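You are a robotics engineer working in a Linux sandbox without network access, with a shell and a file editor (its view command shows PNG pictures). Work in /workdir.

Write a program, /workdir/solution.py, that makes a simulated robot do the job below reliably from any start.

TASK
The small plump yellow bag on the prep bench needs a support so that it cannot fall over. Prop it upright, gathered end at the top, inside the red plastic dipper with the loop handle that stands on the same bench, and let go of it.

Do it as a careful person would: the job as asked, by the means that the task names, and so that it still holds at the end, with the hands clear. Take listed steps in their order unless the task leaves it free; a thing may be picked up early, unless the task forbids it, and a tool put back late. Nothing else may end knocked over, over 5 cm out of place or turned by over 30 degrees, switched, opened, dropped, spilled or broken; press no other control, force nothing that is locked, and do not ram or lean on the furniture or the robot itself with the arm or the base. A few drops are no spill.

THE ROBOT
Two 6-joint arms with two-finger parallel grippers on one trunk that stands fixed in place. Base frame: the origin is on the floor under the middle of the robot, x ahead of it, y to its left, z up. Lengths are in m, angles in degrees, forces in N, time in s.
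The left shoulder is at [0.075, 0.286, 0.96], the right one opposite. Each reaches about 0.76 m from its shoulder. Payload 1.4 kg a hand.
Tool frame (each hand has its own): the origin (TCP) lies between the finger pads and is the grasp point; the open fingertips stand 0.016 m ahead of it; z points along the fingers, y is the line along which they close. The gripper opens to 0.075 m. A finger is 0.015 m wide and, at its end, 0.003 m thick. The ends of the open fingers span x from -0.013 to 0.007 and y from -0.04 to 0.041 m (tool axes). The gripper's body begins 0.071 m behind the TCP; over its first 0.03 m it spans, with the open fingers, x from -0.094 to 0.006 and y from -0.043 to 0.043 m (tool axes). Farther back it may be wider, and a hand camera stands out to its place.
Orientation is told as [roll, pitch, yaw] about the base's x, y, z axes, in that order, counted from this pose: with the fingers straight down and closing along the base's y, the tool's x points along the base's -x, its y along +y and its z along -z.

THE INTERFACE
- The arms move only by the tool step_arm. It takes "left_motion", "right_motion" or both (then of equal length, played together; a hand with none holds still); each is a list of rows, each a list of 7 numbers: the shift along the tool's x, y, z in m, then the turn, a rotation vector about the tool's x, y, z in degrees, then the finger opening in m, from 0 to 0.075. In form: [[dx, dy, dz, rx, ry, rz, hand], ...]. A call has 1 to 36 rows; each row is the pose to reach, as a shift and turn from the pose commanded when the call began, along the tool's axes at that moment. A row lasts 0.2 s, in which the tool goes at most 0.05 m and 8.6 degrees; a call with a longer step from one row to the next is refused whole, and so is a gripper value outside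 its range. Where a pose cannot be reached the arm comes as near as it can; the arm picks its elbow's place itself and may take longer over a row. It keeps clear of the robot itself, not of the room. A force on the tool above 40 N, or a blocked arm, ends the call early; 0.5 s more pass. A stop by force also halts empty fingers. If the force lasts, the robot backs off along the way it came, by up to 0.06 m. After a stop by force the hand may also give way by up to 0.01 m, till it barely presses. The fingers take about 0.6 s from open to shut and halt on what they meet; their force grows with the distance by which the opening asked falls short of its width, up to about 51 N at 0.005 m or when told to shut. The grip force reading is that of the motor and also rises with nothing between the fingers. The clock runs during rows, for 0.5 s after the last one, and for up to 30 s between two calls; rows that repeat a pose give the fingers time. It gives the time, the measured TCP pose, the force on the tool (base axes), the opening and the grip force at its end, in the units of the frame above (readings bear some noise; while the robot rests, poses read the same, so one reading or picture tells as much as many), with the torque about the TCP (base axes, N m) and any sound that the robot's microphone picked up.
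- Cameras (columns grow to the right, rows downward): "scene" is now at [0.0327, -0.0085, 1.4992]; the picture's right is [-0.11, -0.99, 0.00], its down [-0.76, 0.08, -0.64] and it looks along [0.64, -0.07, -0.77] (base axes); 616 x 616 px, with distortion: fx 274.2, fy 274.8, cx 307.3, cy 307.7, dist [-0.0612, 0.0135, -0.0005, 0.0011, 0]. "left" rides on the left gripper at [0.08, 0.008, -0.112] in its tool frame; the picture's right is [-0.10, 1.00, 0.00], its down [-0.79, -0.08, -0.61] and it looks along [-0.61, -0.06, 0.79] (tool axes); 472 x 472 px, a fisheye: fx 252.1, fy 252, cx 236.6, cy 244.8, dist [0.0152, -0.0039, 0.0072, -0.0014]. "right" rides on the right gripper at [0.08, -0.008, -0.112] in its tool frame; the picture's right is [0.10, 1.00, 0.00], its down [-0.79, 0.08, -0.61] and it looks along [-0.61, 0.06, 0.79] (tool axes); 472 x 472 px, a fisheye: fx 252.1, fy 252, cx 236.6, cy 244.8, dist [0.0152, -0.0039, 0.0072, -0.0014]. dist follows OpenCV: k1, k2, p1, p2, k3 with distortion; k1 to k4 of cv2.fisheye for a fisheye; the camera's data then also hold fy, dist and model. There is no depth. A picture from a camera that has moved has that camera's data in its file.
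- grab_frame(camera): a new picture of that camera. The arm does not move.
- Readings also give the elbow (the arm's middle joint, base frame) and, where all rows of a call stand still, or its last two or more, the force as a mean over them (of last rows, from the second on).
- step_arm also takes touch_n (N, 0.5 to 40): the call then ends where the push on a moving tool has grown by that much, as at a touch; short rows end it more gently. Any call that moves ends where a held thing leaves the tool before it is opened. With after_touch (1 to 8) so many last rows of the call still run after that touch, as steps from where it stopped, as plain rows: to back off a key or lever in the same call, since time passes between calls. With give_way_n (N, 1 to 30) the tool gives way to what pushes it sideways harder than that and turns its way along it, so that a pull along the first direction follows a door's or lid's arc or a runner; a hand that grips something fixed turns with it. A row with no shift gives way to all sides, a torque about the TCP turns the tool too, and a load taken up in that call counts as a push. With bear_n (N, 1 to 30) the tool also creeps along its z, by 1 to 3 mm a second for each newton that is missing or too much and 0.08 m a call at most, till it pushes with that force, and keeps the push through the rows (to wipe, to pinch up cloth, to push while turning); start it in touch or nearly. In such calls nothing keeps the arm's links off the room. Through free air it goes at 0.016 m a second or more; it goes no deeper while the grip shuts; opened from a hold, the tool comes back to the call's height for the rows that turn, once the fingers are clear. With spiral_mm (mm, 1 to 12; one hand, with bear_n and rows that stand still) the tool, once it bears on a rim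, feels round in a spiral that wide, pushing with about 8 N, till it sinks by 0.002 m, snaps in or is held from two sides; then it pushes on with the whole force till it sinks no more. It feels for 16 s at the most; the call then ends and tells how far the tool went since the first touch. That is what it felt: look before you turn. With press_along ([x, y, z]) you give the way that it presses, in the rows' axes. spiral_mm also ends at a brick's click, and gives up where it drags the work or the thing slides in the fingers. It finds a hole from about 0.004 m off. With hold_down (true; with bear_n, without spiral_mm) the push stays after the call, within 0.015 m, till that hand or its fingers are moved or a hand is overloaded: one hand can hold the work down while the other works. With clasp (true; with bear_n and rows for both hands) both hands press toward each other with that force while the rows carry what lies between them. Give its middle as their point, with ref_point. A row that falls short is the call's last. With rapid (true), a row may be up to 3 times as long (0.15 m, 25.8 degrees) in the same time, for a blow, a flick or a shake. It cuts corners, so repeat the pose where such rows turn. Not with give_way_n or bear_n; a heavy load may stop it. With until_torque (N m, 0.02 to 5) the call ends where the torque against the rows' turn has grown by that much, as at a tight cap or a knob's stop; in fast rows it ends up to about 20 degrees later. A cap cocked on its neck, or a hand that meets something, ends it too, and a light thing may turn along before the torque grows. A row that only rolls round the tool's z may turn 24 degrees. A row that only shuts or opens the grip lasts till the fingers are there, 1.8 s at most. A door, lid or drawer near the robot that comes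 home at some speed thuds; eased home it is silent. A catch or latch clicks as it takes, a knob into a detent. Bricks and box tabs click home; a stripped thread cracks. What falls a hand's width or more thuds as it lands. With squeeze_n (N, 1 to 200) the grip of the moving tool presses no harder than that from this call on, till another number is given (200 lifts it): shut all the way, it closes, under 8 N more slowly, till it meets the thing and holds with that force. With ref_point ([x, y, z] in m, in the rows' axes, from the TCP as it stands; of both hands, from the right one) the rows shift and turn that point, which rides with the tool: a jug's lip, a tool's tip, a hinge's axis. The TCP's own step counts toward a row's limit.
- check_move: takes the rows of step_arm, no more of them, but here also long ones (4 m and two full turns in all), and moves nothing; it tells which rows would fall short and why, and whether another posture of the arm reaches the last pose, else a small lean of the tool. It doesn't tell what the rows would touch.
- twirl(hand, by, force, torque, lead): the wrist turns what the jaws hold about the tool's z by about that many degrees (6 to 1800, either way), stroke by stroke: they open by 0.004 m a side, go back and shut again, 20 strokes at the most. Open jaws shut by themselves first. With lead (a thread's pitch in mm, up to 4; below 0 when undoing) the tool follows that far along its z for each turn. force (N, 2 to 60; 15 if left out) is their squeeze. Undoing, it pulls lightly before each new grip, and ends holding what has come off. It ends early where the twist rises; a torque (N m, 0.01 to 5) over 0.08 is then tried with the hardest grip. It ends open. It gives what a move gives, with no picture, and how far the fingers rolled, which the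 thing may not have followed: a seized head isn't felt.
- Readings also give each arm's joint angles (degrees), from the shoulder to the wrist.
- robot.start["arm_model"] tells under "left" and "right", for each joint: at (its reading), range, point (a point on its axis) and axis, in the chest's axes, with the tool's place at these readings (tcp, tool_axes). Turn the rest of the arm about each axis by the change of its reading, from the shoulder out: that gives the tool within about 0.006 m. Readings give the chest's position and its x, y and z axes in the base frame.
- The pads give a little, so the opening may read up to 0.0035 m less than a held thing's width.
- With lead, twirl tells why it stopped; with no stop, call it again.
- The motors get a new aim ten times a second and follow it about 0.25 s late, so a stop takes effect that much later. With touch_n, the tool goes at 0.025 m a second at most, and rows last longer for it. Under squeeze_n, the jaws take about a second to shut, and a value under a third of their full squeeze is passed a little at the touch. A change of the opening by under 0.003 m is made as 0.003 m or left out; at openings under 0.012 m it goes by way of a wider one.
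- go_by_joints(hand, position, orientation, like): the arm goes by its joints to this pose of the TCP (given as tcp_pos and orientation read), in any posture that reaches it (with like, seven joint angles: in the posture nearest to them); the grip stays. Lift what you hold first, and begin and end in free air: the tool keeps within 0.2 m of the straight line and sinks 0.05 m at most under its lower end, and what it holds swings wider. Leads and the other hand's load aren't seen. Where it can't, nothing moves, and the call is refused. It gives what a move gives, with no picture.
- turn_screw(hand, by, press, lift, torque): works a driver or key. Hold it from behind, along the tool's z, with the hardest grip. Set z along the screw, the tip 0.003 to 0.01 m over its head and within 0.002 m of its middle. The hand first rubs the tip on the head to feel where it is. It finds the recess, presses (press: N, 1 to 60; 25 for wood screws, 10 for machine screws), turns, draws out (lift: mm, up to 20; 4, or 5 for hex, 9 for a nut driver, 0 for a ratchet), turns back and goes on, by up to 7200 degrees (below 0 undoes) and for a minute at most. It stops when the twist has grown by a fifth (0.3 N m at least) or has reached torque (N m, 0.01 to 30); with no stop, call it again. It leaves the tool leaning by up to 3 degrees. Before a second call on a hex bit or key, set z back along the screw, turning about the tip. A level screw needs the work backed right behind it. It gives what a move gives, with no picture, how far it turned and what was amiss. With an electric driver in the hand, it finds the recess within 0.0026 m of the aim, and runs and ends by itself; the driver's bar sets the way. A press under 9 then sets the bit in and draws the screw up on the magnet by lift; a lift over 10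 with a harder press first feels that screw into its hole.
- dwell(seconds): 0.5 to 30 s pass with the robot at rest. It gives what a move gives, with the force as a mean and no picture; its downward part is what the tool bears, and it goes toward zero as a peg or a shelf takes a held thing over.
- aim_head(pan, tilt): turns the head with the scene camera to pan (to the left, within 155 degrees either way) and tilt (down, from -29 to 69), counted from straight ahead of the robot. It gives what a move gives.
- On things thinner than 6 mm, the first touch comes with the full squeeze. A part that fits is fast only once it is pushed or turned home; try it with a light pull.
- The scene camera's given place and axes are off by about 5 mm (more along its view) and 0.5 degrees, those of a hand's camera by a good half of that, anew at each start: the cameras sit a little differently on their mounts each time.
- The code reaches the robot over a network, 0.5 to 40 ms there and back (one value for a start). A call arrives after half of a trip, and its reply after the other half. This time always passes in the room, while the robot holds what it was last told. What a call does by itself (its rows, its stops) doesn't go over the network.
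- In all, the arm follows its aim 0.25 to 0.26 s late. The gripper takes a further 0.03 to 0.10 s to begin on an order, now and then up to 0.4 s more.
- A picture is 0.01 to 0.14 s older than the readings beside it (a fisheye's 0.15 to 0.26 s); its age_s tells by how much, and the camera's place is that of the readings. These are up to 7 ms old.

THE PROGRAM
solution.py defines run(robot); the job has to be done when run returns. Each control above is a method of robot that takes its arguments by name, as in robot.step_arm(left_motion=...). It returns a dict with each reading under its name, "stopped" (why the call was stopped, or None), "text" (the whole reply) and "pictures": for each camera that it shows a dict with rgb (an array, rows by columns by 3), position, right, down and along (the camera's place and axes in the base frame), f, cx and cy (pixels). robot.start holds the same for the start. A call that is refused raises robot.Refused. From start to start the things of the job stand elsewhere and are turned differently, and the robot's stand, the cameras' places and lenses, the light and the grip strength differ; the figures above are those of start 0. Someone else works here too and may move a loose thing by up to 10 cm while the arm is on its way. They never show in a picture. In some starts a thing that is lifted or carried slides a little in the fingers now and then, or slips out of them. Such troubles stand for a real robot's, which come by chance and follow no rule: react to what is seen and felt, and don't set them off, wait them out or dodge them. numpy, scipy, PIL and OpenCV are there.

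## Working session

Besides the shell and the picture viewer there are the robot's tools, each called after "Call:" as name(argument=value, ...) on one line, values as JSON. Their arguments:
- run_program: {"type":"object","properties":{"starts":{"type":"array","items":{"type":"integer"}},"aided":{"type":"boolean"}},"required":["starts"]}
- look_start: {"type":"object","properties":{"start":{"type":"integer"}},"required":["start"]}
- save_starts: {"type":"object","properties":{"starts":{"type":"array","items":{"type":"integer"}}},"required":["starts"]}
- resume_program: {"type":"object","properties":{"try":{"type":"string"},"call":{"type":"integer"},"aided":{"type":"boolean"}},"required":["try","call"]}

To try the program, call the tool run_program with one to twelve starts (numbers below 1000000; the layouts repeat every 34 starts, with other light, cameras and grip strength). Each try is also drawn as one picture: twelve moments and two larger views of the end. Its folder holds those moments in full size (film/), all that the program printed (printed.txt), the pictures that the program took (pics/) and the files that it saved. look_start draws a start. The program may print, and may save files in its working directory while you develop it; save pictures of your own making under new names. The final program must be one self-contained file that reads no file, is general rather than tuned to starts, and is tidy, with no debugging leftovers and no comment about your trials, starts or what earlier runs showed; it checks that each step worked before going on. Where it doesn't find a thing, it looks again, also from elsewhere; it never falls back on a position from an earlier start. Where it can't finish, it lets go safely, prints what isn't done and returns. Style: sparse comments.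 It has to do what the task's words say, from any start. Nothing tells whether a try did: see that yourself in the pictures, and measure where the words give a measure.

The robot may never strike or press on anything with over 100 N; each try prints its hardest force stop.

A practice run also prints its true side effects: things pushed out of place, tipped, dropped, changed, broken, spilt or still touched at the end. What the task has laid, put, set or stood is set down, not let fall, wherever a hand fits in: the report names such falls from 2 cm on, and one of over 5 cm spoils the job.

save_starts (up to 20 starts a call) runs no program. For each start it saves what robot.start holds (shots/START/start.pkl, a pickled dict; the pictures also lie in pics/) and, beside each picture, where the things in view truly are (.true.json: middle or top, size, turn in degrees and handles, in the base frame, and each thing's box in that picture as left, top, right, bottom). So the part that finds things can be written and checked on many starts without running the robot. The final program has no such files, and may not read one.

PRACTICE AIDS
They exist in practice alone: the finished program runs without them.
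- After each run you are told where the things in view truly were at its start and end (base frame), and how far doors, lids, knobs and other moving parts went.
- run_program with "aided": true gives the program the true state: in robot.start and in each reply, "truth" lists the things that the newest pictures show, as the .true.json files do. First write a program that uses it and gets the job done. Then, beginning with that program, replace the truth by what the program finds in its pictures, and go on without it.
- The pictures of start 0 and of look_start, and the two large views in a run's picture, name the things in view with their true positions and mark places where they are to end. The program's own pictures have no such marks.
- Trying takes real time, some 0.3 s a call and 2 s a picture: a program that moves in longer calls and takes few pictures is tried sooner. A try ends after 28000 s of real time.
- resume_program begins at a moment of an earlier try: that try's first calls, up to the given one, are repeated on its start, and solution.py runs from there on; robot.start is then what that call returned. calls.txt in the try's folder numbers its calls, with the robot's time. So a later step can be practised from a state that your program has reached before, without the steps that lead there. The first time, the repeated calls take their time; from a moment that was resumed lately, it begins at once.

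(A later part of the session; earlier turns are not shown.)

```bash
cd /workdir && cat solution.py | sed -n 1,560p
```

```text
"""Stand the yellow bag upright inside the red dipper.

The head camera finds both things and a hand camera guides the grasp and the lowering. Where no single
grasp serves, the bag is first set down at a better place; a fallen bag is stood up again.
"""
from collections import namedtuple
from itertools import product

import cv2
import numpy as np
from scipy import ndimage
from scipy.optimize import least_squares
from scipy.spatial.transform import Rotation

UP = np.array([0.0, 0.0, 1.0])
FINGERS_DOWN = np.diag([-1.0, 1.0, -1.0])
OPEN = 0.075
SQUEEZE = 18
BENCH = 0.80
BAG_MID = 0.05          # a bag's pose is told at this height over its foot
BAG_THICK = 0.056
DIPPER_HEIGHT = 0.09    # a dipper's pose is told at the middle of its rim
DIPPER_DEPTH = 0.086
FRICTION = np.radians([0.2, 0.55, 0.42, 0.33, 0.33, 0.2])   # how far each joint trails its aim
SAG = np.radians([1.6, 1.6, 1.6, 10, 10, 10])                # its give under the bag, per metre of lever

Pose = namedtuple('Pose', 'pos R')
Fit = namedtuple('Fit', 'pose cost share')
Grasp = namedtuple('Grasp', 'arm heading lean height axis', defaults=[UP])


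class Trouble(Exception):
    """A step did not work; the job goes on from a new look at the bench."""


# ---------------------------------------------------------------- geometry

def first(pair):
    return pair[0]


def turn(vector):
    return cv2.Rodrigues(np.asarray(vector, float))[0]


def turn_vector(R):
    return Rotation.from_matrix(R).as_rotvec()


def yaw(degrees):
    return turn(UP * np.radians(degrees))


def unit(v):
    return v / np.linalg.norm(v)


def angle(a, b):
    return np.degrees(np.arccos(np.clip(unit(a) @ unit(b), -1, 1)))


def align(a, b):
    axis = np.cross(a, b)
    return turn(axis / (np.linalg.norm(axis) + 1e-12) * np.radians(angle(a, b)))


def bearing(v):
    return np.degrees(np.arctan2(v[1], v[0]))


def level(heading):
    return yaw(heading)[:, 0]


def apart(a, b):
    return np.hypot(*(a - b)[:2])


def tool_axes(heading, lean):
    """The fingers lean from straight down toward the heading and close level."""
    return yaw(heading) @ turn([0, -np.radians(lean), 0]) @ FINGERS_DOWN


def moved(pose, shift):
    return Pose(pose.pos + shift, pose.R)


def at_level(pose, z):
    return Pose(np.r_[pose.pos[:2], z], pose.R)


def backed(pose, distance):
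    return moved(pose, -distance * pose.R[:, 2])


def compose(frame, local):
    return Pose(frame.pos + frame.R @ local.pos, frame.R @ local.R)


def relative(frame, pose):
    return Pose(frame.R.T @ (pose.pos - frame.pos), frame.R.T @ pose.R)


def between(a, b, k):
    return Pose(a.pos + k * (b.pos - a.pos), a.R @ turn(k * turn_vector(a.R.T @ b.R)))


def placed(points, pose):
    return np.asarray(points) @ pose.R.T + pose.pos


def circle(n):
    a = np.linspace(0, 2 * np.pi, n, endpoint=False)
    return np.c_[np.cos(a), np.sin(a)]


def ring(z, a, b, x=0.0, n=16):
    return np.c_[circle(n) * [a, b] + [x, 0], np.full(n, z)]


# Shapes are lists of convex parts. The bag: body, frill and knot; it is narrowest along its y.
BAG = [part - BAG_MID * UP for part in (
    np.vstack([ring(0, .0255, .020), ring(.014, .030, .0257), ring(.04, .034, .028),
               ring(.07, .033, .026), ring(.09, .0256, .0224), ring(.1085, .006, .010, -.010)]),
    np.vstack([ring(.102, .028, .028, .009), ring(.117, .004, .004, .009)]),
    np.vstack([ring(.1205, .002, .02, .009, 4), ring(.125, .005, .011, .009, 4), [[.009, 0, .113]]]))]
FRILL = np.array([.009, 0, .102])
DIPPER = [np.vstack([ring(-k * DIPPER_HEIGHT, .06 - .01 * k, .06 - .01 * k, n=32) for k in np.linspace(0, 1, 5)])]
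RIM = [ring(0, .06, .06, n=32)]
HANDLE = np.array([[.07, 0, -.01], [.085, 0, -.01], [.1, 0, -.012], [.103, 0, -.035], [.1, 0, -.058], [.08, 0, -.06]])
FINGER = np.array([[.007, 0, .017], [-.013, 0, .017], [.007, .004, .017],
                   [.008, .03, -.071], [-.094, .03, -.071], [-.094, 0, -.071]])
FINGER_EDGES = (([-.0064, .0375, .012], [-.028, .0375, -.018], -1), ([.006, .0413, .012], [.006, .0445, -.006], 1))
HAND_CAMERA = [.085, 0, -.118, .022]
HAND_BALLS = np.array([HAND_CAMERA, [.04, 0, -.14, .015], [0, 0, -.08, .01]] + [
    [0, side * y, z, .008] for side in (-1, 1) for y, z in ((.036, .01), (.044, -.03), (.056, -.07))] + [
    [-.085, side * .04, -.08, .012] for side in (-1, 1)])


def standing(pos, R, base=BENCH):
    return Pose(np.r_[pos[:2], base + BAG_MID], R)


def lying(pos, heading):
    """The bag on its side, with the gathered end toward the heading."""
    return Pose(np.r_[pos[:2], BENCH + BAG_THICK / 2], yaw(heading) @ turn([0, np.pi / 2, 0]) @ yaw(90))


def stands(bag):
    return angle(bag.R[:, 2], UP) < 45


def levelled(pose):
    axis = pose.R[:, 2]
    return Pose(pose.pos, align(axis, UP if stands(pose) else level(bearing(axis))) @ pose.R)


def clearance(tool, dipper, balls=HAND_BALLS):
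    p = placed(balls[:, :3], tool)
    solids = [(dipper.pos, 0.06)] + [(h, 0.012) for h in placed(HANDLE, dipper)]
    return min(np.min(np.hypot(np.maximum(0, np.hypot(*(p - c)[:, :2].T) - r),
                               np.maximum(0, p[:, 2] - dipper.pos[2])) - balls[:, 3]) for c, r in solids)


# ---------------------------------------------------------------- seeing

NORMALS = circle(48)


def disc(radius):
    return cv2.getStructuringElement(cv2.MORPH_ELLIPSE, (2 * radius + 1,) * 2)


def grown(mask, radius):
    return cv2.dilate(mask.astype(np.uint8), disc(radius)) > 0


def opened(mask, radius):
    return cv2.morphologyEx(mask.astype(np.uint8), cv2.MORPH_OPEN, disc(radius)) > 0


def blobs(mask, gap, least):
    labels = ndimage.label(grown(mask, gap))[0] * mask
    sizes = np.bincount(labels.ravel())
    return [labels == i for i in np.argsort(-sizes)[:12] if i and sizes[i] >= least]


def centroid(mask):
    return np.array(ndimage.center_of_mass(mask))[::-1]


class View:
    """One picture with its camera, and its yellow and red pixels."""

    def __init__(self, picture):
        self.rgb = np.ascontiguousarray(picture['rgb'])
        self.pos = np.array(picture['position'], float)
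        self.R = Rotation.from_matrix(np.array([picture[k] for k in ('right', 'down', 'along')]).T).as_matrix()
        self.f = np.array([picture['f'], picture.get('fy', picture['f'])])
        self.c = np.array([picture['cx'], picture['cy']])
        self.dist = np.array(picture.get('dist', np.zeros(5)), float)
        self.fisheye = picture.get('model') == 'fisheye'
        self.hidden = np.ones(self.rgb.shape[:2], bool)
        self.hidden[3:-3, 3:-3] = False
        smooth = cv2.GaussianBlur(self.rgb.astype(np.float32), (0, 0), 0.7)
        high, low = smooth.max(2), smooth.min(2)
        grey = smooth[(high > 30) & (high < 240) & (high - low < 0.35 * high)]
        self.colour = smooth / np.median(grey / grey.mean(1, keepdims=True), 0)
        r, g, b = np.moveaxis(self.colour, 2, 0)
        self.yellow = np.minimum(r, g) - b - np.maximum(r - g, 2 * (g - r)) > 0.2 * (np.maximum(r, g) + 12)
        self.red = r - np.maximum(g, b) - np.abs(g - b) > 0.33 * (r + 15)

    def project(self, points):
        p = (np.asarray(points, float) - self.pos) @ self.R
        k = self.dist
        if self.fisheye:
            r = np.hypot(p[..., 0], p[..., 1]) + 1e-12
            a = np.arctan2(r, p[..., 2])
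            s = a * a
            xy = p[..., :2] * (a * (1 + s * (k[0] + s * (k[1] + s * (k[2] + s * k[3])))) / r)[..., None]
        else:
            x, y = p[..., 0] / p[..., 2], p[..., 1] / p[..., 2]
            s = x * x + y * y
            g = 1 + s * (k[0] + s * (k[1] + s * k[4]))
            xy = np.stack([x * g + 2 * k[2] * x * y + k[3] * (s + 2 * x * x),
                           y * g + 2 * k[3] * x * y + k[2] * (s + 2 * y * y)], -1)
        return xy * self.f + self.c

    def ray(self, pixel):
        K = np.array([[self.f[0], 0, self.c[0]], [0, self.f[1], self.c[1]], [0, 0, 1]])
        undistort = cv2.fisheye.undistortPoints if self.fisheye else cv2.undistortPoints
        return unit(self.R @ np.r_[undistort(np.array([[pixel]], float), K, self.dist).ravel(), 1])

    def at_height(self, pixel, z):
        d = self.ray(pixel)
        return self.pos + d * (z - self.pos[2]) / min(d[2], -1e-3)

    def sample(self, image, points):
        u = self.project(points)
        return ndimage.map_coordinates(image.astype(np.float32), [u[..., 1], u[..., 0]], order=1)

    def silhouette(self, shape, pose):
        mask = np.zeros(self.rgb.shape[:2], np.uint8)
        for part in shape:
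            pixels = np.clip(self.project(placed(part, pose)), -2000, 2000).round().astype(np.int32)
            cv2.fillConvexPoly(mask, cv2.convexHull(pixels), 1)
        return mask > 0

    def outline(self, mask, hidden=False, n=100):
        contours = cv2.findContours(mask.astype(np.uint8), cv2.RETR_EXTERNAL, cv2.CHAIN_APPROX_NONE)[0]
        points = np.vstack([np.zeros((0, 1, 2), int), *contours])[:, 0]
        points = points[~(self.hidden | hidden)[points[:, 1], points[:, 0]]]
        return points[np.linspace(0, len(points) - 1, min(n, len(points))).astype(int)].astype(float)

    def fit(self, shape, points, guess, shift, swing, rough=False):
        """The pose whose silhouette runs through the points.

        shift and swing are the guess's likely errors, along and about (depth, across, up).
        """
        if len(points) < 15:
            return Fit(guess, np.inf, 0.0)
        frame = yaw(bearing(guess.pos - self.pos))
        shift, swing = frame * shift, frame * np.radians(swing)
        along = points @ NORMALS.T
        grain = 1.5 if self.fisheye else 0.8

        def pose(x):
            return Pose(guess.pos + shift @ x[:3], turn(swing @ x[3:]) @ guess.R)

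        def misses(x):
            p = pose(x)
            gaps = [(along - (self.project(placed(part, p)) @ NORMALS.T).max(0)).max(1) for part in shape]
            return (np.min(gaps, 0) + 0.5) / grain

        def softened(x, give):
            m = misses(x)
            return np.r_[np.sign(m) * give * np.sqrt(np.log1p((m / give) ** 2)), x]

        x = np.zeros(6)
        for give in (8, 1) if rough else (1,):
            result = least_squares(softened, x, args=(give,), max_nfev=25, ftol=1e-4)
            x = result.x
        return Fit(pose(x), result.cost, np.mean(np.abs(misses(x)) < 2))


def mount_error(view, tool):
    """How far a hand camera sits from its given place (tool axes), from the open fingers' edges."""
    image = cv2.GaussianBlur(np.minimum(view.rgb.max(2), 130).astype(np.float32), (0, 0), 1)
    best = np.zeros(3)
    for step in (0.0012, 0.0003):
        offsets = best + step * np.mgrid[-5:6, -5:6, -5:6].reshape(3, -1).T
        contrast = 0
        for a, b, outward in FINGER_EDGES:
            for side in (-1, 1):
                edge = np.linspace(a, b, 12) * [1, side, 1] - offsets[:, None]
                across = np.array([0, side * outward * 0.0009, 0])
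                contrast += (view.sample(image, placed(edge + across, tool))
                             - view.sample(image, placed(edge - across, tool))).mean(1) / 4
        best = offsets[np.argmax(contrast)]
    return best if contrast.max() > 10 else np.zeros(3)


def over_bench(pos):
    return 0.4 < pos[0] < 0.95 and abs(pos[1]) < 0.6


def dipper_outline(view, red, distance):
    """The outline of the dipper's body, without the handle, and its middle."""
    body = opened(red | view.yellow, round(view.f[0] * 0.009 / max(distance - 0.05, 0.06)))
    if not (body & red).any():
        return np.zeros((0, 2)), centroid(red)
    return view.outline(red, grown(view.yellow, 6 if view.fisheye else 3) | ~grown(body, 2), 150), centroid(body & red)


def find_dipper(view):
    """The dipper in an overview; its x points along the handle."""
    best = None
    for blob in blobs(view.red, 1, 200):
        points, middle = dipper_outline(view, blob, np.linalg.norm(view.at_height(centroid(blob), BENCH) - view.pos))
        guess = Pose(np.r_[view.at_height(middle, BENCH + 0.05)[:2], BENCH + DIPPER_HEIGHT], np.eye(3))
        if not over_bench(guess.pos):
            continue
        fit = view.fit(DIPPER, points, guess, [.03, .03, .002], 0.4, rough=True)
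        inside = view.silhouette(DIPPER, fit.pose)
        overlap = (inside & (blob | view.yellow)).sum() / (inside | blob).sum()
        if overlap > 0.7 and (best is None or overlap > best[0]):
            best = overlap, fit.pose.pos, grown(inside, 2)
    if best is None:
        return None
    _, pos, inside = best
    evidence = cv2.GaussianBlur(grown(view.red, 1) * np.where(inside, 0.4, 1.0), (0, 0), 1)
    poses = [Pose(pos, yaw(a)) for a in range(0, 360, 5)]
    scores = [view.sample(evidence, placed(HANDLE, p)).sum() for p in poses]
    return poses[np.argmax(ndimage.gaussian_filter1d(scores, 1, mode='wrap'))]


def likeliest(view, blob, guesses, hidden, shift, swing):
    """How well the bag can cover the blob, and the pose in which it does."""
    points = view.outline(blob, hidden)
    options = []
    for guess in guesses:
        pose = view.fit(BAG, points, guess, shift, swing, rough=True).pose
        inside = view.silhouette(BAG, pose)
        options.append(((inside & blob).sum() / ((inside & ~hidden) | blob).sum(), pose))
    return max(options, key=first)


def bag_inside(view, blob, dipper):
    wall = grown(view.silhouette(DIPPER, dipper) & ~view.silhouette(RIM, dipper), 8 if view.fisheye else 3)
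    guesses = [compose(dipper, standing(np.zeros(3), yaw(a), -DIPPER_DEPTH)) for a in range(0, 360, 45)]
    return likeliest(view, blob, guesses, wall | view.hidden, [.01, .01, .002], [6, 2, 15])


def find_bag(view, dipper):
    """The poses that the bag may have: from afar, lying in the line of sight looks like standing."""
    options = []
    hidden = grown(view.silhouette(DIPPER, dipper), 2) | view.hidden
    for blob in blobs(view.yellow, 1, 60):
        high, low = (view.at_height(centroid(blob), BENCH + z) for z in (0.06, BAG_THICK / 2))
        if view.silhouette(RIM, dipper)[blob].mean() > 0.3:
            options.append(bag_inside(view, blob, dipper))
        elif over_bench(high):
            guesses = [standing(high, yaw(a)) for a in range(0, 360, 90)]
            options.append(likeliest(view, blob, guesses, hidden, [.03, .03, .002], [1, 1, 45]))
            guesses = [lying(low, a) for a in range(0, 360, 45)]
            options.append(likeliest(view, blob, guesses, hidden, [.03, .03, .002], [3, 3, 20]))
    options.sort(key=first, reverse=True)
    return [levelled(pose) for overlap, pose in options
            if overlap > max(0.55, options[0][0] - 0.15) and apart(pose.pos, options[0][1].pos) < 0.07]


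def bag_outline(view, guess, hidden=False):
    """The bag's outline in a hand picture, and the guess shifted onto it."""
    expected = view.silhouette(BAG, guess) & ~view.hidden & ~np.asarray(hidden)
    found = blobs(view.yellow, 2, max(200, 0.25 * expected.sum()))
    if not found or not expected.any():
        raise Trouble('the hand camera does not see the bag')
    blob = min(found, key=lambda b: np.linalg.norm(centroid(b) - centroid(expected)) / np.sqrt(b.sum()))
    blob = cv2.morphologyEx(blob.astype(np.uint8), cv2.MORPH_CLOSE, disc(4)) > 0
    swing = align(view.ray(centroid(expected)), view.ray(centroid(blob)))
    return view.outline(blob, hidden), Pose(view.pos + swing @ (guess.pos - view.pos), guess.R)


def sight_bag(view, guess):
    points, guess = bag_outline(view, guess)
    fit = view.fit(BAG, points, guess, 0.03, [3, 0.4, 3], rough=True)
    if fit.share < 0.5:
        raise Trouble('the bag does not look as expected')
    return fit.pose


def best_turn(views, guess):
    """The bag, turned as several hand pictures show it, and the cost of that."""
    if stands(guess):
        turns = [yaw(a) for a in range(0, 360, 15)]
    else:
        turns = [yaw(a + end) @ guess.R @ yaw(roll)
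                 for a, end, roll in product(range(-24, 25, 12), (0, 180), range(0, 360, 45))]
    costs = 0
    for view in views:
        points, shifted = bag_outline(view, guess)
        pos = view.fit(BAG, points, shifted, 0.03, [3, 1, 0.1], rough=True).pose.pos
        costs = costs + np.array([view.fit(BAG, points, Pose(pos, R), 0.03, [3, 2, 0.1]).cost for R in turns])
    return costs.min(), Pose(guess.pos, turns[np.argmin(costs)])


def sight_dipper(view, guess):
    near = grown(view.silhouette(DIPPER, guess), 60)
    found = blobs(view.red, 1, 150)
    if not found:
        raise Trouble('the hand camera does not see the dipper')
    red = sum((b for b in found if b.sum() > 0.15 * found[0].sum() and (b & near).any()), found[0])
    distance = np.linalg.norm(guess.pos - 0.04 * UP - view.pos)
    points, middle = dipper_outline(view, red, distance)
    places = guess.pos, view.pos + view.ray(middle) * distance + 0.04 * UP
    fit = min((view.fit(DIPPER, points, Pose(pos, levelled(guess).R), 0.03, [2, 2, 0.1], rough=True) for pos in places),
              key=lambda f: f.cost)
    if fit.share < 0.5:
        raise Trouble('the dipper does not look as expected')
    return fit.pose


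# ---------------------------------------------------------------- moving

class Kinematics:
    def __init__(self, model, start):
        chest = Pose(np.array(start['chest position'], float), np.array(start['chest axes'], float).T)
        self.joints = [i for i, (low, high) in enumerate(model['range']) if high > low]
        self.at = np.radians(model['at'])[self.joints]
        self.range = np.radians(model['range'])[self.joints]
        self.points = placed(model['point'], chest)[self.joints]
        self.axes = np.array([unit(chest.R @ model['axis'][i]) for i in self.joints])
        axes = Rotation.from_matrix(np.array(model['tool_axes']).T).as_matrix()
        self.tool = compose(chest, Pose(np.array(model['tcp'], float), axes))

    def forward(self, q):
        frame, axes, points = Pose(np.zeros(3), np.eye(3)), [], []
        for axis, point, change in zip(self.axes, self.points, q - self.at):
            axes.append(frame.R @ axis)
            points.append(placed(point, frame))
            R = turn(axis * change)
            frame = compose(frame, Pose(point - R @ point, R))
        return compose(frame, self.tool), np.array(axes), np.array(points)

    def inverse(self, goal, q):
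        last = np.inf
        for i in range(40):
            pose, axes, points = self.forward(q)
            error = np.r_[goal.pos - pose.pos, 0.2 * cv2.Rodrigues(goal.R @ pose.R.T)[0].ravel()]
            size = np.linalg.norm(error)
            if size < 1e-4:
                return q
            if i > 10 and size > 0.97 * last:
                break
            last = size
            J = np.vstack([np.cross(axes, pose.pos - points).T, 0.2 * axes.T])
            step = J.T @ np.linalg.solve(J @ J.T + 5e-5 * np.eye(6), error)
            q = np.clip(q + step * min(1, 0.4 / np.abs(step).max()), *self.range.T)
        return None


class Arm:
    def __init__(self, job, side):
        self.job, self.side = job, side
        self.kin = Kinematics(job.state['arm_model'][side], job.state)
        self.base = self.kin.points[0]
        self.home = Pose(np.array([0.33, np.sign(self.base[1]) * 0.43, 1.04]), tool_axes(0, 10))
        self.grip = OPEN
        self.lag = np.zeros(6)
        self.load = 0.0
        self.mount = None
        self.held = None

    def read(self, name):
        return np.array(self.job.state[f'{self.side}_{name}'], float)

    @property
    def pose(self):
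        R = Rotation.from_euler('xyz', self.read('orientation'), degrees=True).as_matrix()
        return Pose(self.read('tcp_pos'), R @ FINGERS_DOWN)

    @property
    def q(self):
        q = np.radians(self.read('joint angles'))[self.kin.joints]
        refined = self.kin.inverse(self.pose, q)
        return q if refined is None else refined

    def outward(self, pos):
        return bearing(pos - self.base)

    def reaches(self, *poses, spare=12):
        """Whether the poses can be taken with so many degrees left in every joint."""
        q = self.kin.at
        for pose in poses:
            q = self.kin.inverse(pose, q)
            if q is None or np.degrees(np.abs(self.kin.range - q[:, None]).min()) < spare:
                return False
        return True

    def leaned(self, pose):
        """The pose, leaning a little further if the arm would else be stretched, or None."""
        poses = (Pose(pose.pos, pose.R @ turn([0, -np.radians(extra), 0])) for extra in range(0, 13, 2))
        return next((p for p in poses if self.reaches(p, spare=7)), None)

    def within_reach(self, pose):
        leaned = self.leaned(pose)
        if leaned is None:
            raise Trouble('out of reach')
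        return leaned

    def nearer(self, pose):
        """The pose, drawn toward the trunk if the arm would else be stretched."""
        for pull in np.arange(0, 0.16, 0.015):
            drawn = moved(pose, -pull * level(self.outward(pose.pos)))
            if self.reaches(drawn, spare=7):
                return drawn
        raise Trouble('out of reach')

    def play(self, rows, **options):
        rows = [[float(x) for x in (*row, self.grip)] for row in rows]
        return self.job.call('step_arm', **{self.side + '_motion': rows}, **options)['stopped']

    def send(self, rows, **options):
        stopped = self.play(rows, **options)
        if stopped:
            self.lag = np.zeros(6)
            self.play([[0] * 6] * 6)    # the fingers come to rest, on the bag or on each other
            raise Trouble(f'the {self.side} arm was stopped: {stopped}')

    def path(self, goal, n):
        """Joint angles along the straight way or, where that is beyond the joints, evenly spaced ones."""
        start, path = self.pose, [self.q]
        while len(path) <= n and path[-1] is not None:
            path.append(self.kin.inverse(between(start, goal, len(path) / n), path[-1]))
        if path[-1] is not None:
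        end = self.kin.inverse(goal, self.kin.at)
        if end is None:
            raise Trouble('out of reach')
        return np.linspace(path[0], end, 1 + max(n, int(np.degrees(np.abs(end - path[0]).sum()) / 6)))

    def move(self, goal, step=0.028, load=None):
        """Go to the goal; load is the share of the bag's weight that the arm is to bear."""
        way = relative(self.pose, goal)
        n = int(1 + max(np.linalg.norm(way.pos) / step, np.degrees(np.linalg.norm(turn_vector(way.R))) / 5))
        haste = np.abs(np.diff(self.path(goal, n), axis=0)).max() / (6 * step)
        path = self.path(goal, int(np.ceil(n * np.clip(haste, 1, 3))))
        for i in range(0, len(path) - 1, 34):
            self.follow(path[i:i + 35], self.load if load is None else load)

    def rise(self, z):
        if self.pose.pos[2] < z - 0.005:
            self.move(self.nearer(at_level(self.pose, z)), 0.015, load=1)

    def aim(self, q, lag, load):
        pose, axes, points = self.kin.forward(q)
        return self.kin.forward(q + lag + load * SAG * np.cross(axes, pose.pos - points)[:, 2])[0]

    def follow(self, path, load):
        """Play the joint path, each joint aimed ahead by its friction and its sag."""
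```

```bash
cd /workdir && cat solution.py | sed -n 560,1100p
```

```text
        """Play the joint path, each joint aimed ahead by its friction and its sag."""
        lag, origin, rows = self.lag, self.aim(self.q, self.lag, self.load), []
        for last, q in zip(path, path[1:]):
            lag = np.clip(lag + 6 * (q - last), -FRICTION, FRICTION)
            aim = relative(origin, self.aim(q, lag, load))
            rows.append([*aim.pos, *np.degrees(turn_vector(aim.R))])
        self.load = load
        self.send(rows + rows[-1:] * 2)
        reached = self.q
        self.lag = np.where(np.abs(reached - path[0]) > np.radians(0.2), lag,
                            np.clip(lag + path[-1] - reached, -FRICTION, FRICTION))

    def fingers(self, opening, rows=5, **options):
        self.grip = opening
        self.send([[0] * 6] * rows, **options)

    def look(self):
        view, tool = self.job.look(self.side), self.pose
        view.pos = view.pos + tool.R @ self.mount
        view.hidden[int(view.c[1] + 0.27 * view.f[1]):] = True
        view.hidden |= grown(view.rgb.max(2) < 6, 4)
        fingers = [(FINGER + [0, self.read('opening') / 2, 0]) * [1, side, 1] for side in (-1, 1)]
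        view.hidden |= grown(view.silhouette(fingers, tool), 4)
        return view


# ---------------------------------------------------------------- planning

def nearest(arms, pos):
    return min(arms, key=lambda arm: apart(arm.base, pos))


def viewpoint(pos, heading):
    return Pose(np.r_[pos[:2], BENCH + 0.165] - 0.1 * level(heading), tool_axes(heading, 52))


def viewpoints(arms, bag, dipper):
    """Arms with two poses each from which to see the bag past the dipper and not end-on, the best first."""
    def hindrance(tool):
        foot = relative(tool, at_level(bag, BENCH + 0.04)).pos
        blocked = -clearance(tool, dipper, np.linspace([*HAND_CAMERA[:3], 0], [*foot, 0.04], 8))
        return 2000 * max(0, blocked) + 50 * abs(level(bearing(tool.R[:, 2])) @ bag.R[:, 2])

    options = []
    for arm, off in product(arms, range(-60, 61, 15)):
        inward = np.sign(bag.pos[1] - arm.base[1])
        poses = [viewpoint(bag.pos, arm.outward(bag.pos) + inward * a) for a in (off, off + 30)]
        if all(arm.leaned(pose) for pose in poses):
            options.append((sum(map(hindrance, poses)) + 0.3 * abs(off) + 100 * apart(arm.base, bag.pos), arm, poses))
    if not options:
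        raise Trouble('the bag is out of reach')
    return [option[1:] for option in sorted(options, key=first)]


def grip_height(lean):
    """The lowest hold that keeps the fingers off the rim when the bag stands in the dipper."""
    return DIPPER_DEPTH + 0.007 - 0.026 * np.cos(np.radians(lean + 3))


def grasp_pose(bag, grasp):
    """The tool's pose; a lying bag is taken a little under its widest line."""
    axis = bag.R[:, 2]
    return Pose(bag.pos + (grasp.height - BAG_MID) * axis - (not stands(bag)) * 0.004 * UP,
                align(grasp.axis, axis) @ tool_axes(grasp.heading, grasp.lean))


def askew(bag, heading):
    """Degrees between the fingers' closing line and the bag's narrow side."""
    return abs((heading - bearing(bag.R[:, 0]) + 90) % 180 - 90)


def straightened(R, held, up, roll):
    """The tool's axes, near R, that stand the held bag along up, rolling the fingers by no more than roll."""
    R = align(R @ held.R[:, 2], up) @ R
    ahead = unit(np.cross(R[:, 1], up))
    excess = np.arcsin(R[:, 1] @ up)
    excess -= np.clip(excess, -np.radians(roll), np.radians(roll))
    return turn(-excess * ahead) @ R


def inside(dipper, held, R, height):
    """The tool's pose with the bag's foot so high over the dipper's floor, set ahead to leave the fingers room."""
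    up = dipper.R[:, 2]
    ahead = unit(np.cross(R[:, 1], up))
    foot = R @ (held.pos - BAG_MID * held.R[:, 2])
    shift = (0.007 - R @ held.pos @ ahead) * ahead + (height - DIPPER_DEPTH - foot @ up) * up
    return Pose(dipper.pos + shift, R)


def heading_into(dipper, grasp):
    """A heading at which this grasp can lower the bag into the dipper, or None."""
    bag = standing(dipper.pos, np.eye(3), dipper.pos[2] - DIPPER_DEPTH)
    for off in (0, 12, -12, 24, -24, 36, -36):
        heading = grasp.arm.outward(dipper.pos) + off
        tool = grasp_pose(bag, grasp._replace(heading=heading))
        if (clearance(tool, dipper, np.array([HAND_CAMERA])) > 0.012
                and grasp.arm.reaches(tool, moved(tool, 0.11 * UP))):
            return heading
    return None


def room_for(tool, dipper, distances=(0, 0.04)):
    return min(clearance(backed(tool, d), dipper) for d in distances)


def slips_past(tool, dipper):
    """Whether the fingers get under the rim's height beside the dipper, so that they can at most nudge it."""
    return min(room_for(tool, dipper, (0.08, 0.1, 0.12)), clearance(tool, dipper, np.array([HAND_CAMERA]))) > 0.003


def standing_grasps(arm, bag, leans, height):
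    for lean in leans:
        for off in range(-60, 61, 5):
            heading = arm.outward(bag.pos) + off
            yield (max(0, askew(bag, heading) - 15) + 0.2 * abs(off) + 0.7 * (lean - 45),
                   Grasp(arm, heading, lean, height(lean)))


def lying_grasps(arm, bag, end, off):
    for lean, height in product((28, 40, 45, 50), (0.035, 0.06, 0.075)):
        yield (0.3 * abs(lean - 43) + 600 * abs(height - 0.06) + 1.5 * abs(off),
               Grasp(arm, bearing(bag.R[:, 2]) + end + off, lean, height, bag.R[:, 2]))


def rights(grasp):
    """Whether the wrist can stand the bag up in this grasp: the fingers have to point toward its foot."""
    return angle(tool_axes(grasp.heading, grasp.lean)[:, 2], -grasp.axis) < 56


def easiest(options, bag, dipper):
    """The cheapest of the grasps that have room and are in reach, with its cost."""
    found = []
    for cost, grasp in options:
        tool = grasp_pose(bag, grasp)
        room = room_for(tool, dipper)
        if room > 0.005 or not stands(bag) and slips_past(tool, dipper):
            found.append((cost + 2000 * max(0, 0.03 - room), grasp, tool))
    for cost, grasp, tool in sorted(found, key=first):
        if grasp.arm.reaches(tool, moved(tool, 0.03 * UP), backed(tool, 0.1), spare=15):
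            return cost, grasp
    return np.inf, None


def direct_grasps(arm, bag, dipper):
    leans = [lean for lean in (45, 50, 55, 60)
             if heading_into(dipper, Grasp(arm, 0, lean, grip_height(lean))) is not None]
    return standing_grasps(arm, bag, leans, grip_height)


def bare_spots(view, dipper, bag):
    """Places well inside the bench's edges where nothing stands."""
    clear = grown(view.silhouette(BAG, bag), 6)
    grid = np.array([[x, y, BENCH] for x in np.arange(0.5, 0.71, 0.025) for y in np.arange(-0.35, 0.36, 0.03)])
    smooth = cv2.GaussianBlur(np.log(view.colour + 10), (0, 0), 1)
    edges = np.hypot(cv2.Sobel(smooth, -1, 1, 0), cv2.Sobel(smooth, -1, 0, 1)).max(2) / 8
    busy = (edges > 0.05) & ~clear
    around = np.vstack([ring(0, r, r, n=48) for r in np.arange(0.01, 0.066, 0.005)])
    ball = np.array([[0, 0, 0, 0.035]])
    return [p for p in grid if view.sample(busy, p + around).mean() < 0.01
            and clearance(Pose(p, np.eye(3)), dipper, ball) > 0.05]


def awkwardness(arms, bag, dipper):
    """The cost of going on from this pose of the bag."""
    def cost(arm):
        outward, reach, axis = arm.outward(bag.pos), apart(bag.pos, arm.base), bag.R[:, 2]
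        if stands(bag):
            strain, grasp = max(0, askew(bag, outward) - 10), Grasp(arm, outward, 55, 0.07)
        else:
            strain = 200 + 3 * max(0, angle(-axis, level(outward)) + 150 * reach - 125)
            grasp = Grasp(arm, bearing(-axis), 45, 0.06, axis)
        room = clearance(backed(grasp_pose(bag, grasp), 0.03), dipper)
        return strain + 400 * max(0, reach - 0.56) + 1000 * max(0, 0.05 - room)

    return cost(nearest(arms, dipper.pos)) if stands(bag) else min(map(cost, arms))


def resting_poses(grasp, bag, spots):
    """The ways to set the bag down, each with the hand's turn out of the arm's plane."""
    arm = grasp.arm
    if stands(bag):
        ways = [(standing(bag.pos, bag.R), range(-50, 51, 10), 0.8)]
    else:
        ways = [(bag, (-76, -68, -55, -35, 0, 35, 55, 68, 76), 0.6)]
        if rights(grasp):
            past_upright = UP - 0.14 * grasp.axis   # makes up for the wrist's droop
            ways.append((standing(bag.pos, align(grasp.axis, past_upright) @ bag.R), (-115, -108, 108, 115), 0.52))
    for rest, offs, reach in ways:
        for spot, off in product(spots, offs):
            if apart(spot, arm.base) < reach:
                yield Pose(np.r_[spot[:2], rest.pos[2]], yaw(arm.outward(spot) + off - grasp.heading) @ rest.R), off


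def way_point(arms, grasp, bag, dipper, spots):
    """The tool's pose that sets the bag down on the bench where the next grasp gets on best, with its cost."""
    hold = relative(bag, grasp_pose(bag, grasp))
    options = []
    for there, off in resting_poses(grasp, bag, spots):
        tool = compose(there, hold)
        room = room_for(tool, dipper)
        if room > 0.02:
            options.append((awkwardness(arms, there, dipper) + 0.2 * abs(off) + 40 * apart(there.pos, bag.pos)
                            + 1000 * max(0, 0.05 - room) + 300 * max(0, 0.55 - there.pos[0]), tool))
    for cost, tool in sorted(options, key=first):
        if grasp.arm.reaches(tool, moved(backed(tool, 0.03), 0.04 * UP), moved(tool, 0.04 * UP),
                             spare=15 if stands(bag) else 8):
            return cost, tool
    return np.inf, None


def plan(arms, bag, dipper, spots):
    """A grasp and, if it cannot finish the job, where it is to set the bag down."""
    direct = None
    if stands(bag):
        cost, direct = easiest([o for arm in arms for o in direct_grasps(arm, bag, dipper)], bag, dipper)
        if cost <= 40:
            return direct, None
        families = [standing_grasps(arm, bag, (50, 58, 66), lambda lean: 0.066) for arm in arms]
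    else:
        families = [lying_grasps(arm, bag, end, off) for arm, end, off in product(arms, (0, 180), (0, -14, 14))]
    options = []
    for cost, grasp in (easiest(family, bag, dipper) for family in families):
        if grasp:
            further, stop = way_point(arms, grasp, bag, dipper, spots)
            options.append((cost + further, grasp, stop))
    _, grasp, stop = min(options, key=first, default=(0, None, None))
    if not stop and not direct:
        raise Trouble('no hand can take the bag where it is')
    return (grasp, stop) if stop else (direct, None)


# ---------------------------------------------------------------- the job

class Job:
    def __init__(self, robot):
        self.robot = robot
        self.state = dict(robot.start)
        self.arms = [Arm(self, side) for side in ('left', 'right')]
        self.dipper = None
        self.setbacks = 0
        self.offset = 0.0   # by how much the holding arm reads its height too high

    def call(self, control, **arguments):
        try:
            reply = getattr(self.robot, control)(**arguments)
        except self.robot.Refused as refusal:
            raise Trouble(f'{control} was refused: {refusal}') from None
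        self.state.update(reply)
        return reply

    def look(self, camera):
        return View(self.robot.grab_frame(camera=camera)['pictures'][camera])

    def park(self, arm):
        if np.linalg.norm(arm.pose.pos - arm.home.pos) < 0.03:
            return
        try:
            if arm.pose.pos[2] < 0.98:
                back = backed(arm.pose, 0.07)
                arm.move(arm.nearer(at_level(back, max(1.0, back.pos[2]))))
            arm.move(arm.home)
        except Trouble:
            angles = Rotation.from_matrix(arm.home.R @ FINGERS_DOWN).as_euler('xyz', degrees=True)
            self.call('go_by_joints', hand=arm.side, position=arm.home.pos.tolist(), orientation=angles.tolist())

    def clear_hands(self):
        for arm in self.arms:
            if self.holds(arm):
                self.touch_down(arm, at_level(arm.pose, BENCH + 0.03))
            if arm.grip < OPEN:
                self.let_go(arm)
            self.park(arm)
            if arm.mount is None:
                arm.mount = mount_error(self.look(arm.side), arm.pose)

    def overviews(self):
        for pan, tilt in ((0, 50), (20, 55), (-20, 55), (0, 38)):
            if np.abs(np.array(self.state['head pan, tilt']) - [pan, tilt]).max() > 2:
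                self.call('aim_head', pan=pan, tilt=tilt)
            yield self.look('scene')
        for arm in self.arms:
            pos = np.array([0.44, 0.5 * arm.base[1], 1.06])
            arm.move(arm.nearer(Pose(pos, tool_axes(arm.outward(pos), 15))))
            view = arm.look()
            self.park(arm)
            yield view

    def survey(self):
        dipper = None
        for view in self.overviews():
            found = find_dipper(view)
            dipper = dipper or found
            bags = dipper and find_bag(view, found or dipper)
            if bags:
                self.dipper = dipper
                return view, bags
        raise Trouble('the bag is not found' if dipper else 'the dipper is not found')

    def update_dipper(self):
        """Look whether the dipper has been moved; an arm may hide it."""
        found = find_dipper(self.look('scene'))
        shifted = found and apart(found.pos, self.dipper.pos) > 0.025
        if shifted:
            self.dipper = found
        return shifted

    def look_past_dipper(self, arm, pos):
        view = arm.look()
        if apart(self.dipper.pos, view.pos) < apart(pos, view.pos):
            view.hidden |= grown(view.red, 5)
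        return view

    def make_way_for(self, arm):
        for other in self.arms:
            if other is not arm:
                self.park(other)

    def study(self, guesses, likely):
        """The bag's pose from a look at two sides, and its place as the arm that looked reckons it."""
        choices = viewpoints(self.arms, likely, self.dipper)[:3]
        arm, poses = choices[self.setbacks % len(choices)]
        self.make_way_for(arm)
        views = []
        for pose in poses:
            arm.move(arm.within_reach(pose))
            views.append(self.look_past_dipper(arm, likely.pos))
        options = [best_turn(views, guess) for guess in guesses]
        bag = min(options, key=lambda o: o[0] * (1 if stands(o[1]) else 1.3))[1]
        seen = sight_bag(views[-1], bag)
        if apart(seen.pos, bag.pos) > 0.045:
            raise Trouble('the bag has been moved')
        return Pose(bag.pos, levelled(seen).R), {arm: seen.pos}

    def take(self, grasp, bag, pos):
        """Close in on the bag by the hand camera, grip it and lift it a little."""
        arm = grasp.arm
        arm.move(arm.within_reach(moved(backed(grasp_pose(Pose(pos, bag.R), grasp), 0.11), 0.015 * UP)))
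        if self.update_dipper() and room_for(grasp_pose(bag, grasp), self.dipper) < 0.005:
            raise Trouble('the dipper has been moved')
        seen = self.follow_bag(arm, pos, bag.R, 0.045)
        for back, tolerance in ((0.075, 0.008), (0.045, 0.003), (0.02, 0.003), (0, 0.003)):
            for _ in range(3):
                if back > 0.04:
                    axes = arm.within_reach(grasp_pose(seen, grasp)).R
                arm.move(backed(Pose(grasp_pose(seen, grasp).pos, axes), back), 0.01)
                if back or stands(bag):
                    seen = self.follow_bag(arm, seen.pos, bag.R, 0.025)
                miss = relative(arm.pose, backed(Pose(grasp_pose(seen, grasp).pos, axes), back)).pos
                if np.linalg.norm(miss * [0.5, 1, 0.5]) < tolerance:
                    break
        arm.held = relative(arm.pose, seen)
        self.offset = arm.pose.pos[2] - grasp_pose(bag, grasp).pos[2]
        arm.fingers(0.0, 8, squeeze_n=SQUEEZE)
        self.check_hold(arm)
        arm.move(arm.within_reach(moved(arm.pose, 0.03 * UP)), 0.008, load=1)
        self.check_hold(arm)

    def follow_bag(self, arm, pos, R, slack):
        seen = sight_bag(self.look_past_dipper(arm, pos), Pose(pos, R))
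        if apart(seen.pos, pos) > slack:
            raise Trouble('the bag has been moved')
        return seen

    def holds(self, arm):
        return arm.grip == 0 and arm.read('opening') > 0.02

    def check_hold(self, arm, view=None):
        """Make sure that the bag is in the fingers, and note how it sits there."""
        if not self.holds(arm):
            raise Trouble('the bag is not in the fingers')
        guess = compose(arm.pose, arm.held)
        if not stands(guess):
            return
        view = view or arm.look()
        points, shifted = bag_outline(view, guess, grown(view.silhouette(BAG[1:], guess), 20))
        fits = (view.fit(BAG, points, guess, 1e-5, 1e-3),
                view.fit(BAG, points, guess, [.001, .003, .003], [5, 0.5, 2], rough=True),
                view.fit(BAG, points, shifted, 0.01, [10, 8, 10], rough=True))
        fit = fits[np.argmin([f.cost + doubt for f, doubt in zip(fits, (0, 20, 40))])]
        if fit.share < 0.4 or np.linalg.norm(fit.pose.pos - arm.pose.pos) > 0.08:
            raise Trouble('the bag is not seen in the fingers')
        arm.held = relative(arm.pose, fit.pose)

    def touch_down(self, arm, goal, beyond=0.03):
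        """Lower the bag in short steps till the arm no longer follows."""
        owed = 0.0
        while owed < 0.012 and arm.pose.pos[2] > goal.pos[2] - beyond:
            before = arm.pose.pos[2]
            arm.move(at_level(goal, before - 0.004))
            sunk = before - arm.pose.pos[2]
            owed = 0.0 if sunk > 0.003 else owed + 0.004 - sunk

    def let_go(self, arm, opening=OPEN, up=UP):
        """Open and draw back, midway round the frill as it will stand, so that no pad catches under it."""
        aside = 0.0
        if self.holds(arm) and stands(bag := compose(arm.pose, arm.held)):
            frill = placed(-BAG_MID * UP, bag) + align(bag.R[:, 2], up) @ bag.R @ FRILL
            aside = np.clip((frill - arm.pose.pos) @ arm.pose.R[:, 1], -0.006, 0.006)
        arm.held, arm.load = None, 0.0
        loose = moved(backed(arm.pose, 0.003), 0.009 * UP + aside * arm.pose.R[:, 1])
        arm.fingers(min(OPEN, opening))
        for _ in range(2):
            if arm.pose.pos[2] < loose.pos[2] - 0.003:
                arm.move(loose, 0.006)
        arm.fingers(OPEN, 3)
        arm.move(arm.within_reach(moved(backed(arm.pose, 0.045), 0.008 * UP)), 0.01)

    def over_the_rim(self, arm):
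        """The tool's height at which the bag's foot clears the dipper."""
        foot = BAG_MID - arm.held.pos @ arm.held.R[:, 2]
        return BENCH + DIPPER_HEIGHT + 0.025 + foot + self.offset

    def put_on_bench(self, grasp, stop):
        arm = grasp.arm
        stop = moved(stop, self.offset * UP)
        if np.array_equal(grasp.axis, UP):
            stop = Pose(stop.pos, straightened(stop.R, arm.held, UP, 15))
        above = arm.within_reach(moved(stop, 0.03 * UP))
        balls = np.vstack([HAND_BALLS, [*arm.held.pos, 0.06]])
        room = min(clearance(between(arm.pose, above, k), self.dipper, balls) for k in np.linspace(0, 1, 12))
        if room < 0.01 or angle(arm.pose.R[:, 0], stop.R[:, 0]) > 75:
            arm.rise(self.over_the_rim(arm))
            arm.move(arm.nearer(at_level(stop, self.over_the_rim(arm))), 0.02)
        arm.move(above, 0.02)
        self.touch_down(arm, stop)
        self.let_go(arm)

    def put_in_dipper(self, grasp):
        arm = grasp.arm
        arm.rise(self.over_the_rim(arm))
        self.check_hold(arm)
        self.update_dipper()
        heading = heading_into(self.dipper, grasp)
        if heading is None:
            raise Trouble('the dipper is out of reach')
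        R = yaw(heading - bearing(arm.pose.R[:, 2])) @ arm.pose.R
        hover = at_level(Pose(self.dipper.pos - 0.02 * level(heading), R), self.over_the_rim(arm))
        arm.move(arm.within_reach(hover), 0.02)
        seen = moved(self.dipper, self.offset * UP)
        for attempt in range(5):
            view = arm.look()
            seen = self.follow_dipper(view, seen, 0.03 if attempt else 0.055)
            self.check_hold(arm, view)
            goal = inside(seen, arm.held, straightened(R, arm.held, seen.R[:, 2], 3), DIPPER_DEPTH + 0.02)
            goal = inside(seen, arm.held, arm.within_reach(goal).R, DIPPER_DEPTH + 0.02)
            if attempt and apart(goal.pos, arm.pose.pos) < 0.007:
                break
            arm.move(goal, 0.012)
        else:
            raise Trouble('the bag does not come to rest over the dipper')
        for height in (0.05, 0.014):
            lower = inside(seen, arm.held, goal.R, height)
            arm.move(lower, 0.01)
            if height > 0.03 and arm.pose.pos[2] > lower.pos[2] + 0.015:
                raise Trouble('the bag does not go into the dipper')
            seen = self.follow_dipper(arm.look(), seen, 0.025)
        self.touch_down(arm, inside(seen, arm.held, goal.R, 0), 0.015)
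        self.let_go(arm, arm.read('opening') + 0.013, seen.R[:, 2])

    def follow_dipper(self, view, guess, slack):
        seen = sight_dipper(view, guess)
        if apart(seen.pos, guess.pos) > slack:
            self.dipper = Pose(at_level(seen, BENCH + DIPPER_HEIGHT).pos, self.dipper.R)
            raise Trouble('the dipper has been moved')
        return seen

    def carry(self, grasp, stop):
        if stop:
            self.put_on_bench(grasp, stop)
            return
        try:
            self.put_in_dipper(grasp)
        except Trouble:
            if not self.holds(grasp.arm):
                raise
            self.put_in_dipper(grasp)

    def put_back(self, grasp, bag, spots):
        """Set the bag down where it was taken or, if the dipper is too near there, on a bare spot."""
        self.update_dipper()
        back = grasp_pose(bag, grasp)
        if room_for(back, self.dipper) < 0.01:
            spots = [spot for spot in spots if apart(spot, self.dipper.pos) > 0.15]
            back = way_point(self.arms, grasp, bag, self.dipper, spots)[1] or back
        self.put_on_bench(grasp, back)

    def inspect(self):
        """The tilt of the bag in the dipper, from close by."""
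        arm = nearest(self.arms, self.dipper.pos)
        heading = arm.outward(self.dipper.pos) + (0, 25, -25)[self.setbacks % 3]
        arm.move(arm.within_reach(viewpoint(self.dipper.pos, heading)))
        view = arm.look()
        dipper = sight_dipper(view, self.dipper)
        options = [bag_inside(view, blob, dipper) for blob in blobs(view.yellow, 2, 300)
                   if grown(view.silhouette(RIM, dipper), 5)[blob].any()]
        overlap, bag = max(options, key=first, default=(0, None))
        if overlap < 0.6:
            raise Trouble('the bag is not seen standing in the dipper')
        return angle(bag.R[:, 2], dipper.R[:, 2])

    def next_step(self):
        """Look at the bench and do the next step; True once the bag stands in the dipper."""
        view, guesses = self.survey()
        if apart(guesses[0].pos, self.dipper.pos) < 0.05:
            if self.inspect() > 25:
                raise Trouble('the bag leans in the dipper')
            return True
        bag, seen_by = self.study(guesses, standing(guesses[0].pos, np.eye(3)))
        if not stands(bag):
            bag, seen_by = self.study([bag], bag)
        self.update_dipper()
        spots = bare_spots(view, self.dipper, bag)
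        grasp, stop = plan(self.arms, bag, self.dipper, spots)
        self.make_way_for(grasp.arm)
        try:
            self.take(grasp, bag, seen_by.get(grasp.arm, bag.pos + 0.015 * UP))
            self.carry(grasp, stop)
        except Trouble:
            if self.holds(grasp.arm):
                self.put_back(grasp, bag, spots)
            raise
        return False

    def work(self):
        done, problem = False, 'it could not be brought there'
        for rounds_left in range(12, -1, -1):
            try:
                self.clear_hands()
                if done or self.setbacks > 5 or not rounds_left:
                    break
                done = self.next_step()
            except Trouble as trouble:
                problem = trouble
                self.setbacks += 1
        if not done:
            print(f'Not done: the bag does not stand upright in the dipper; {problem}.')


def run(robot):
    Job(robot).work()
```

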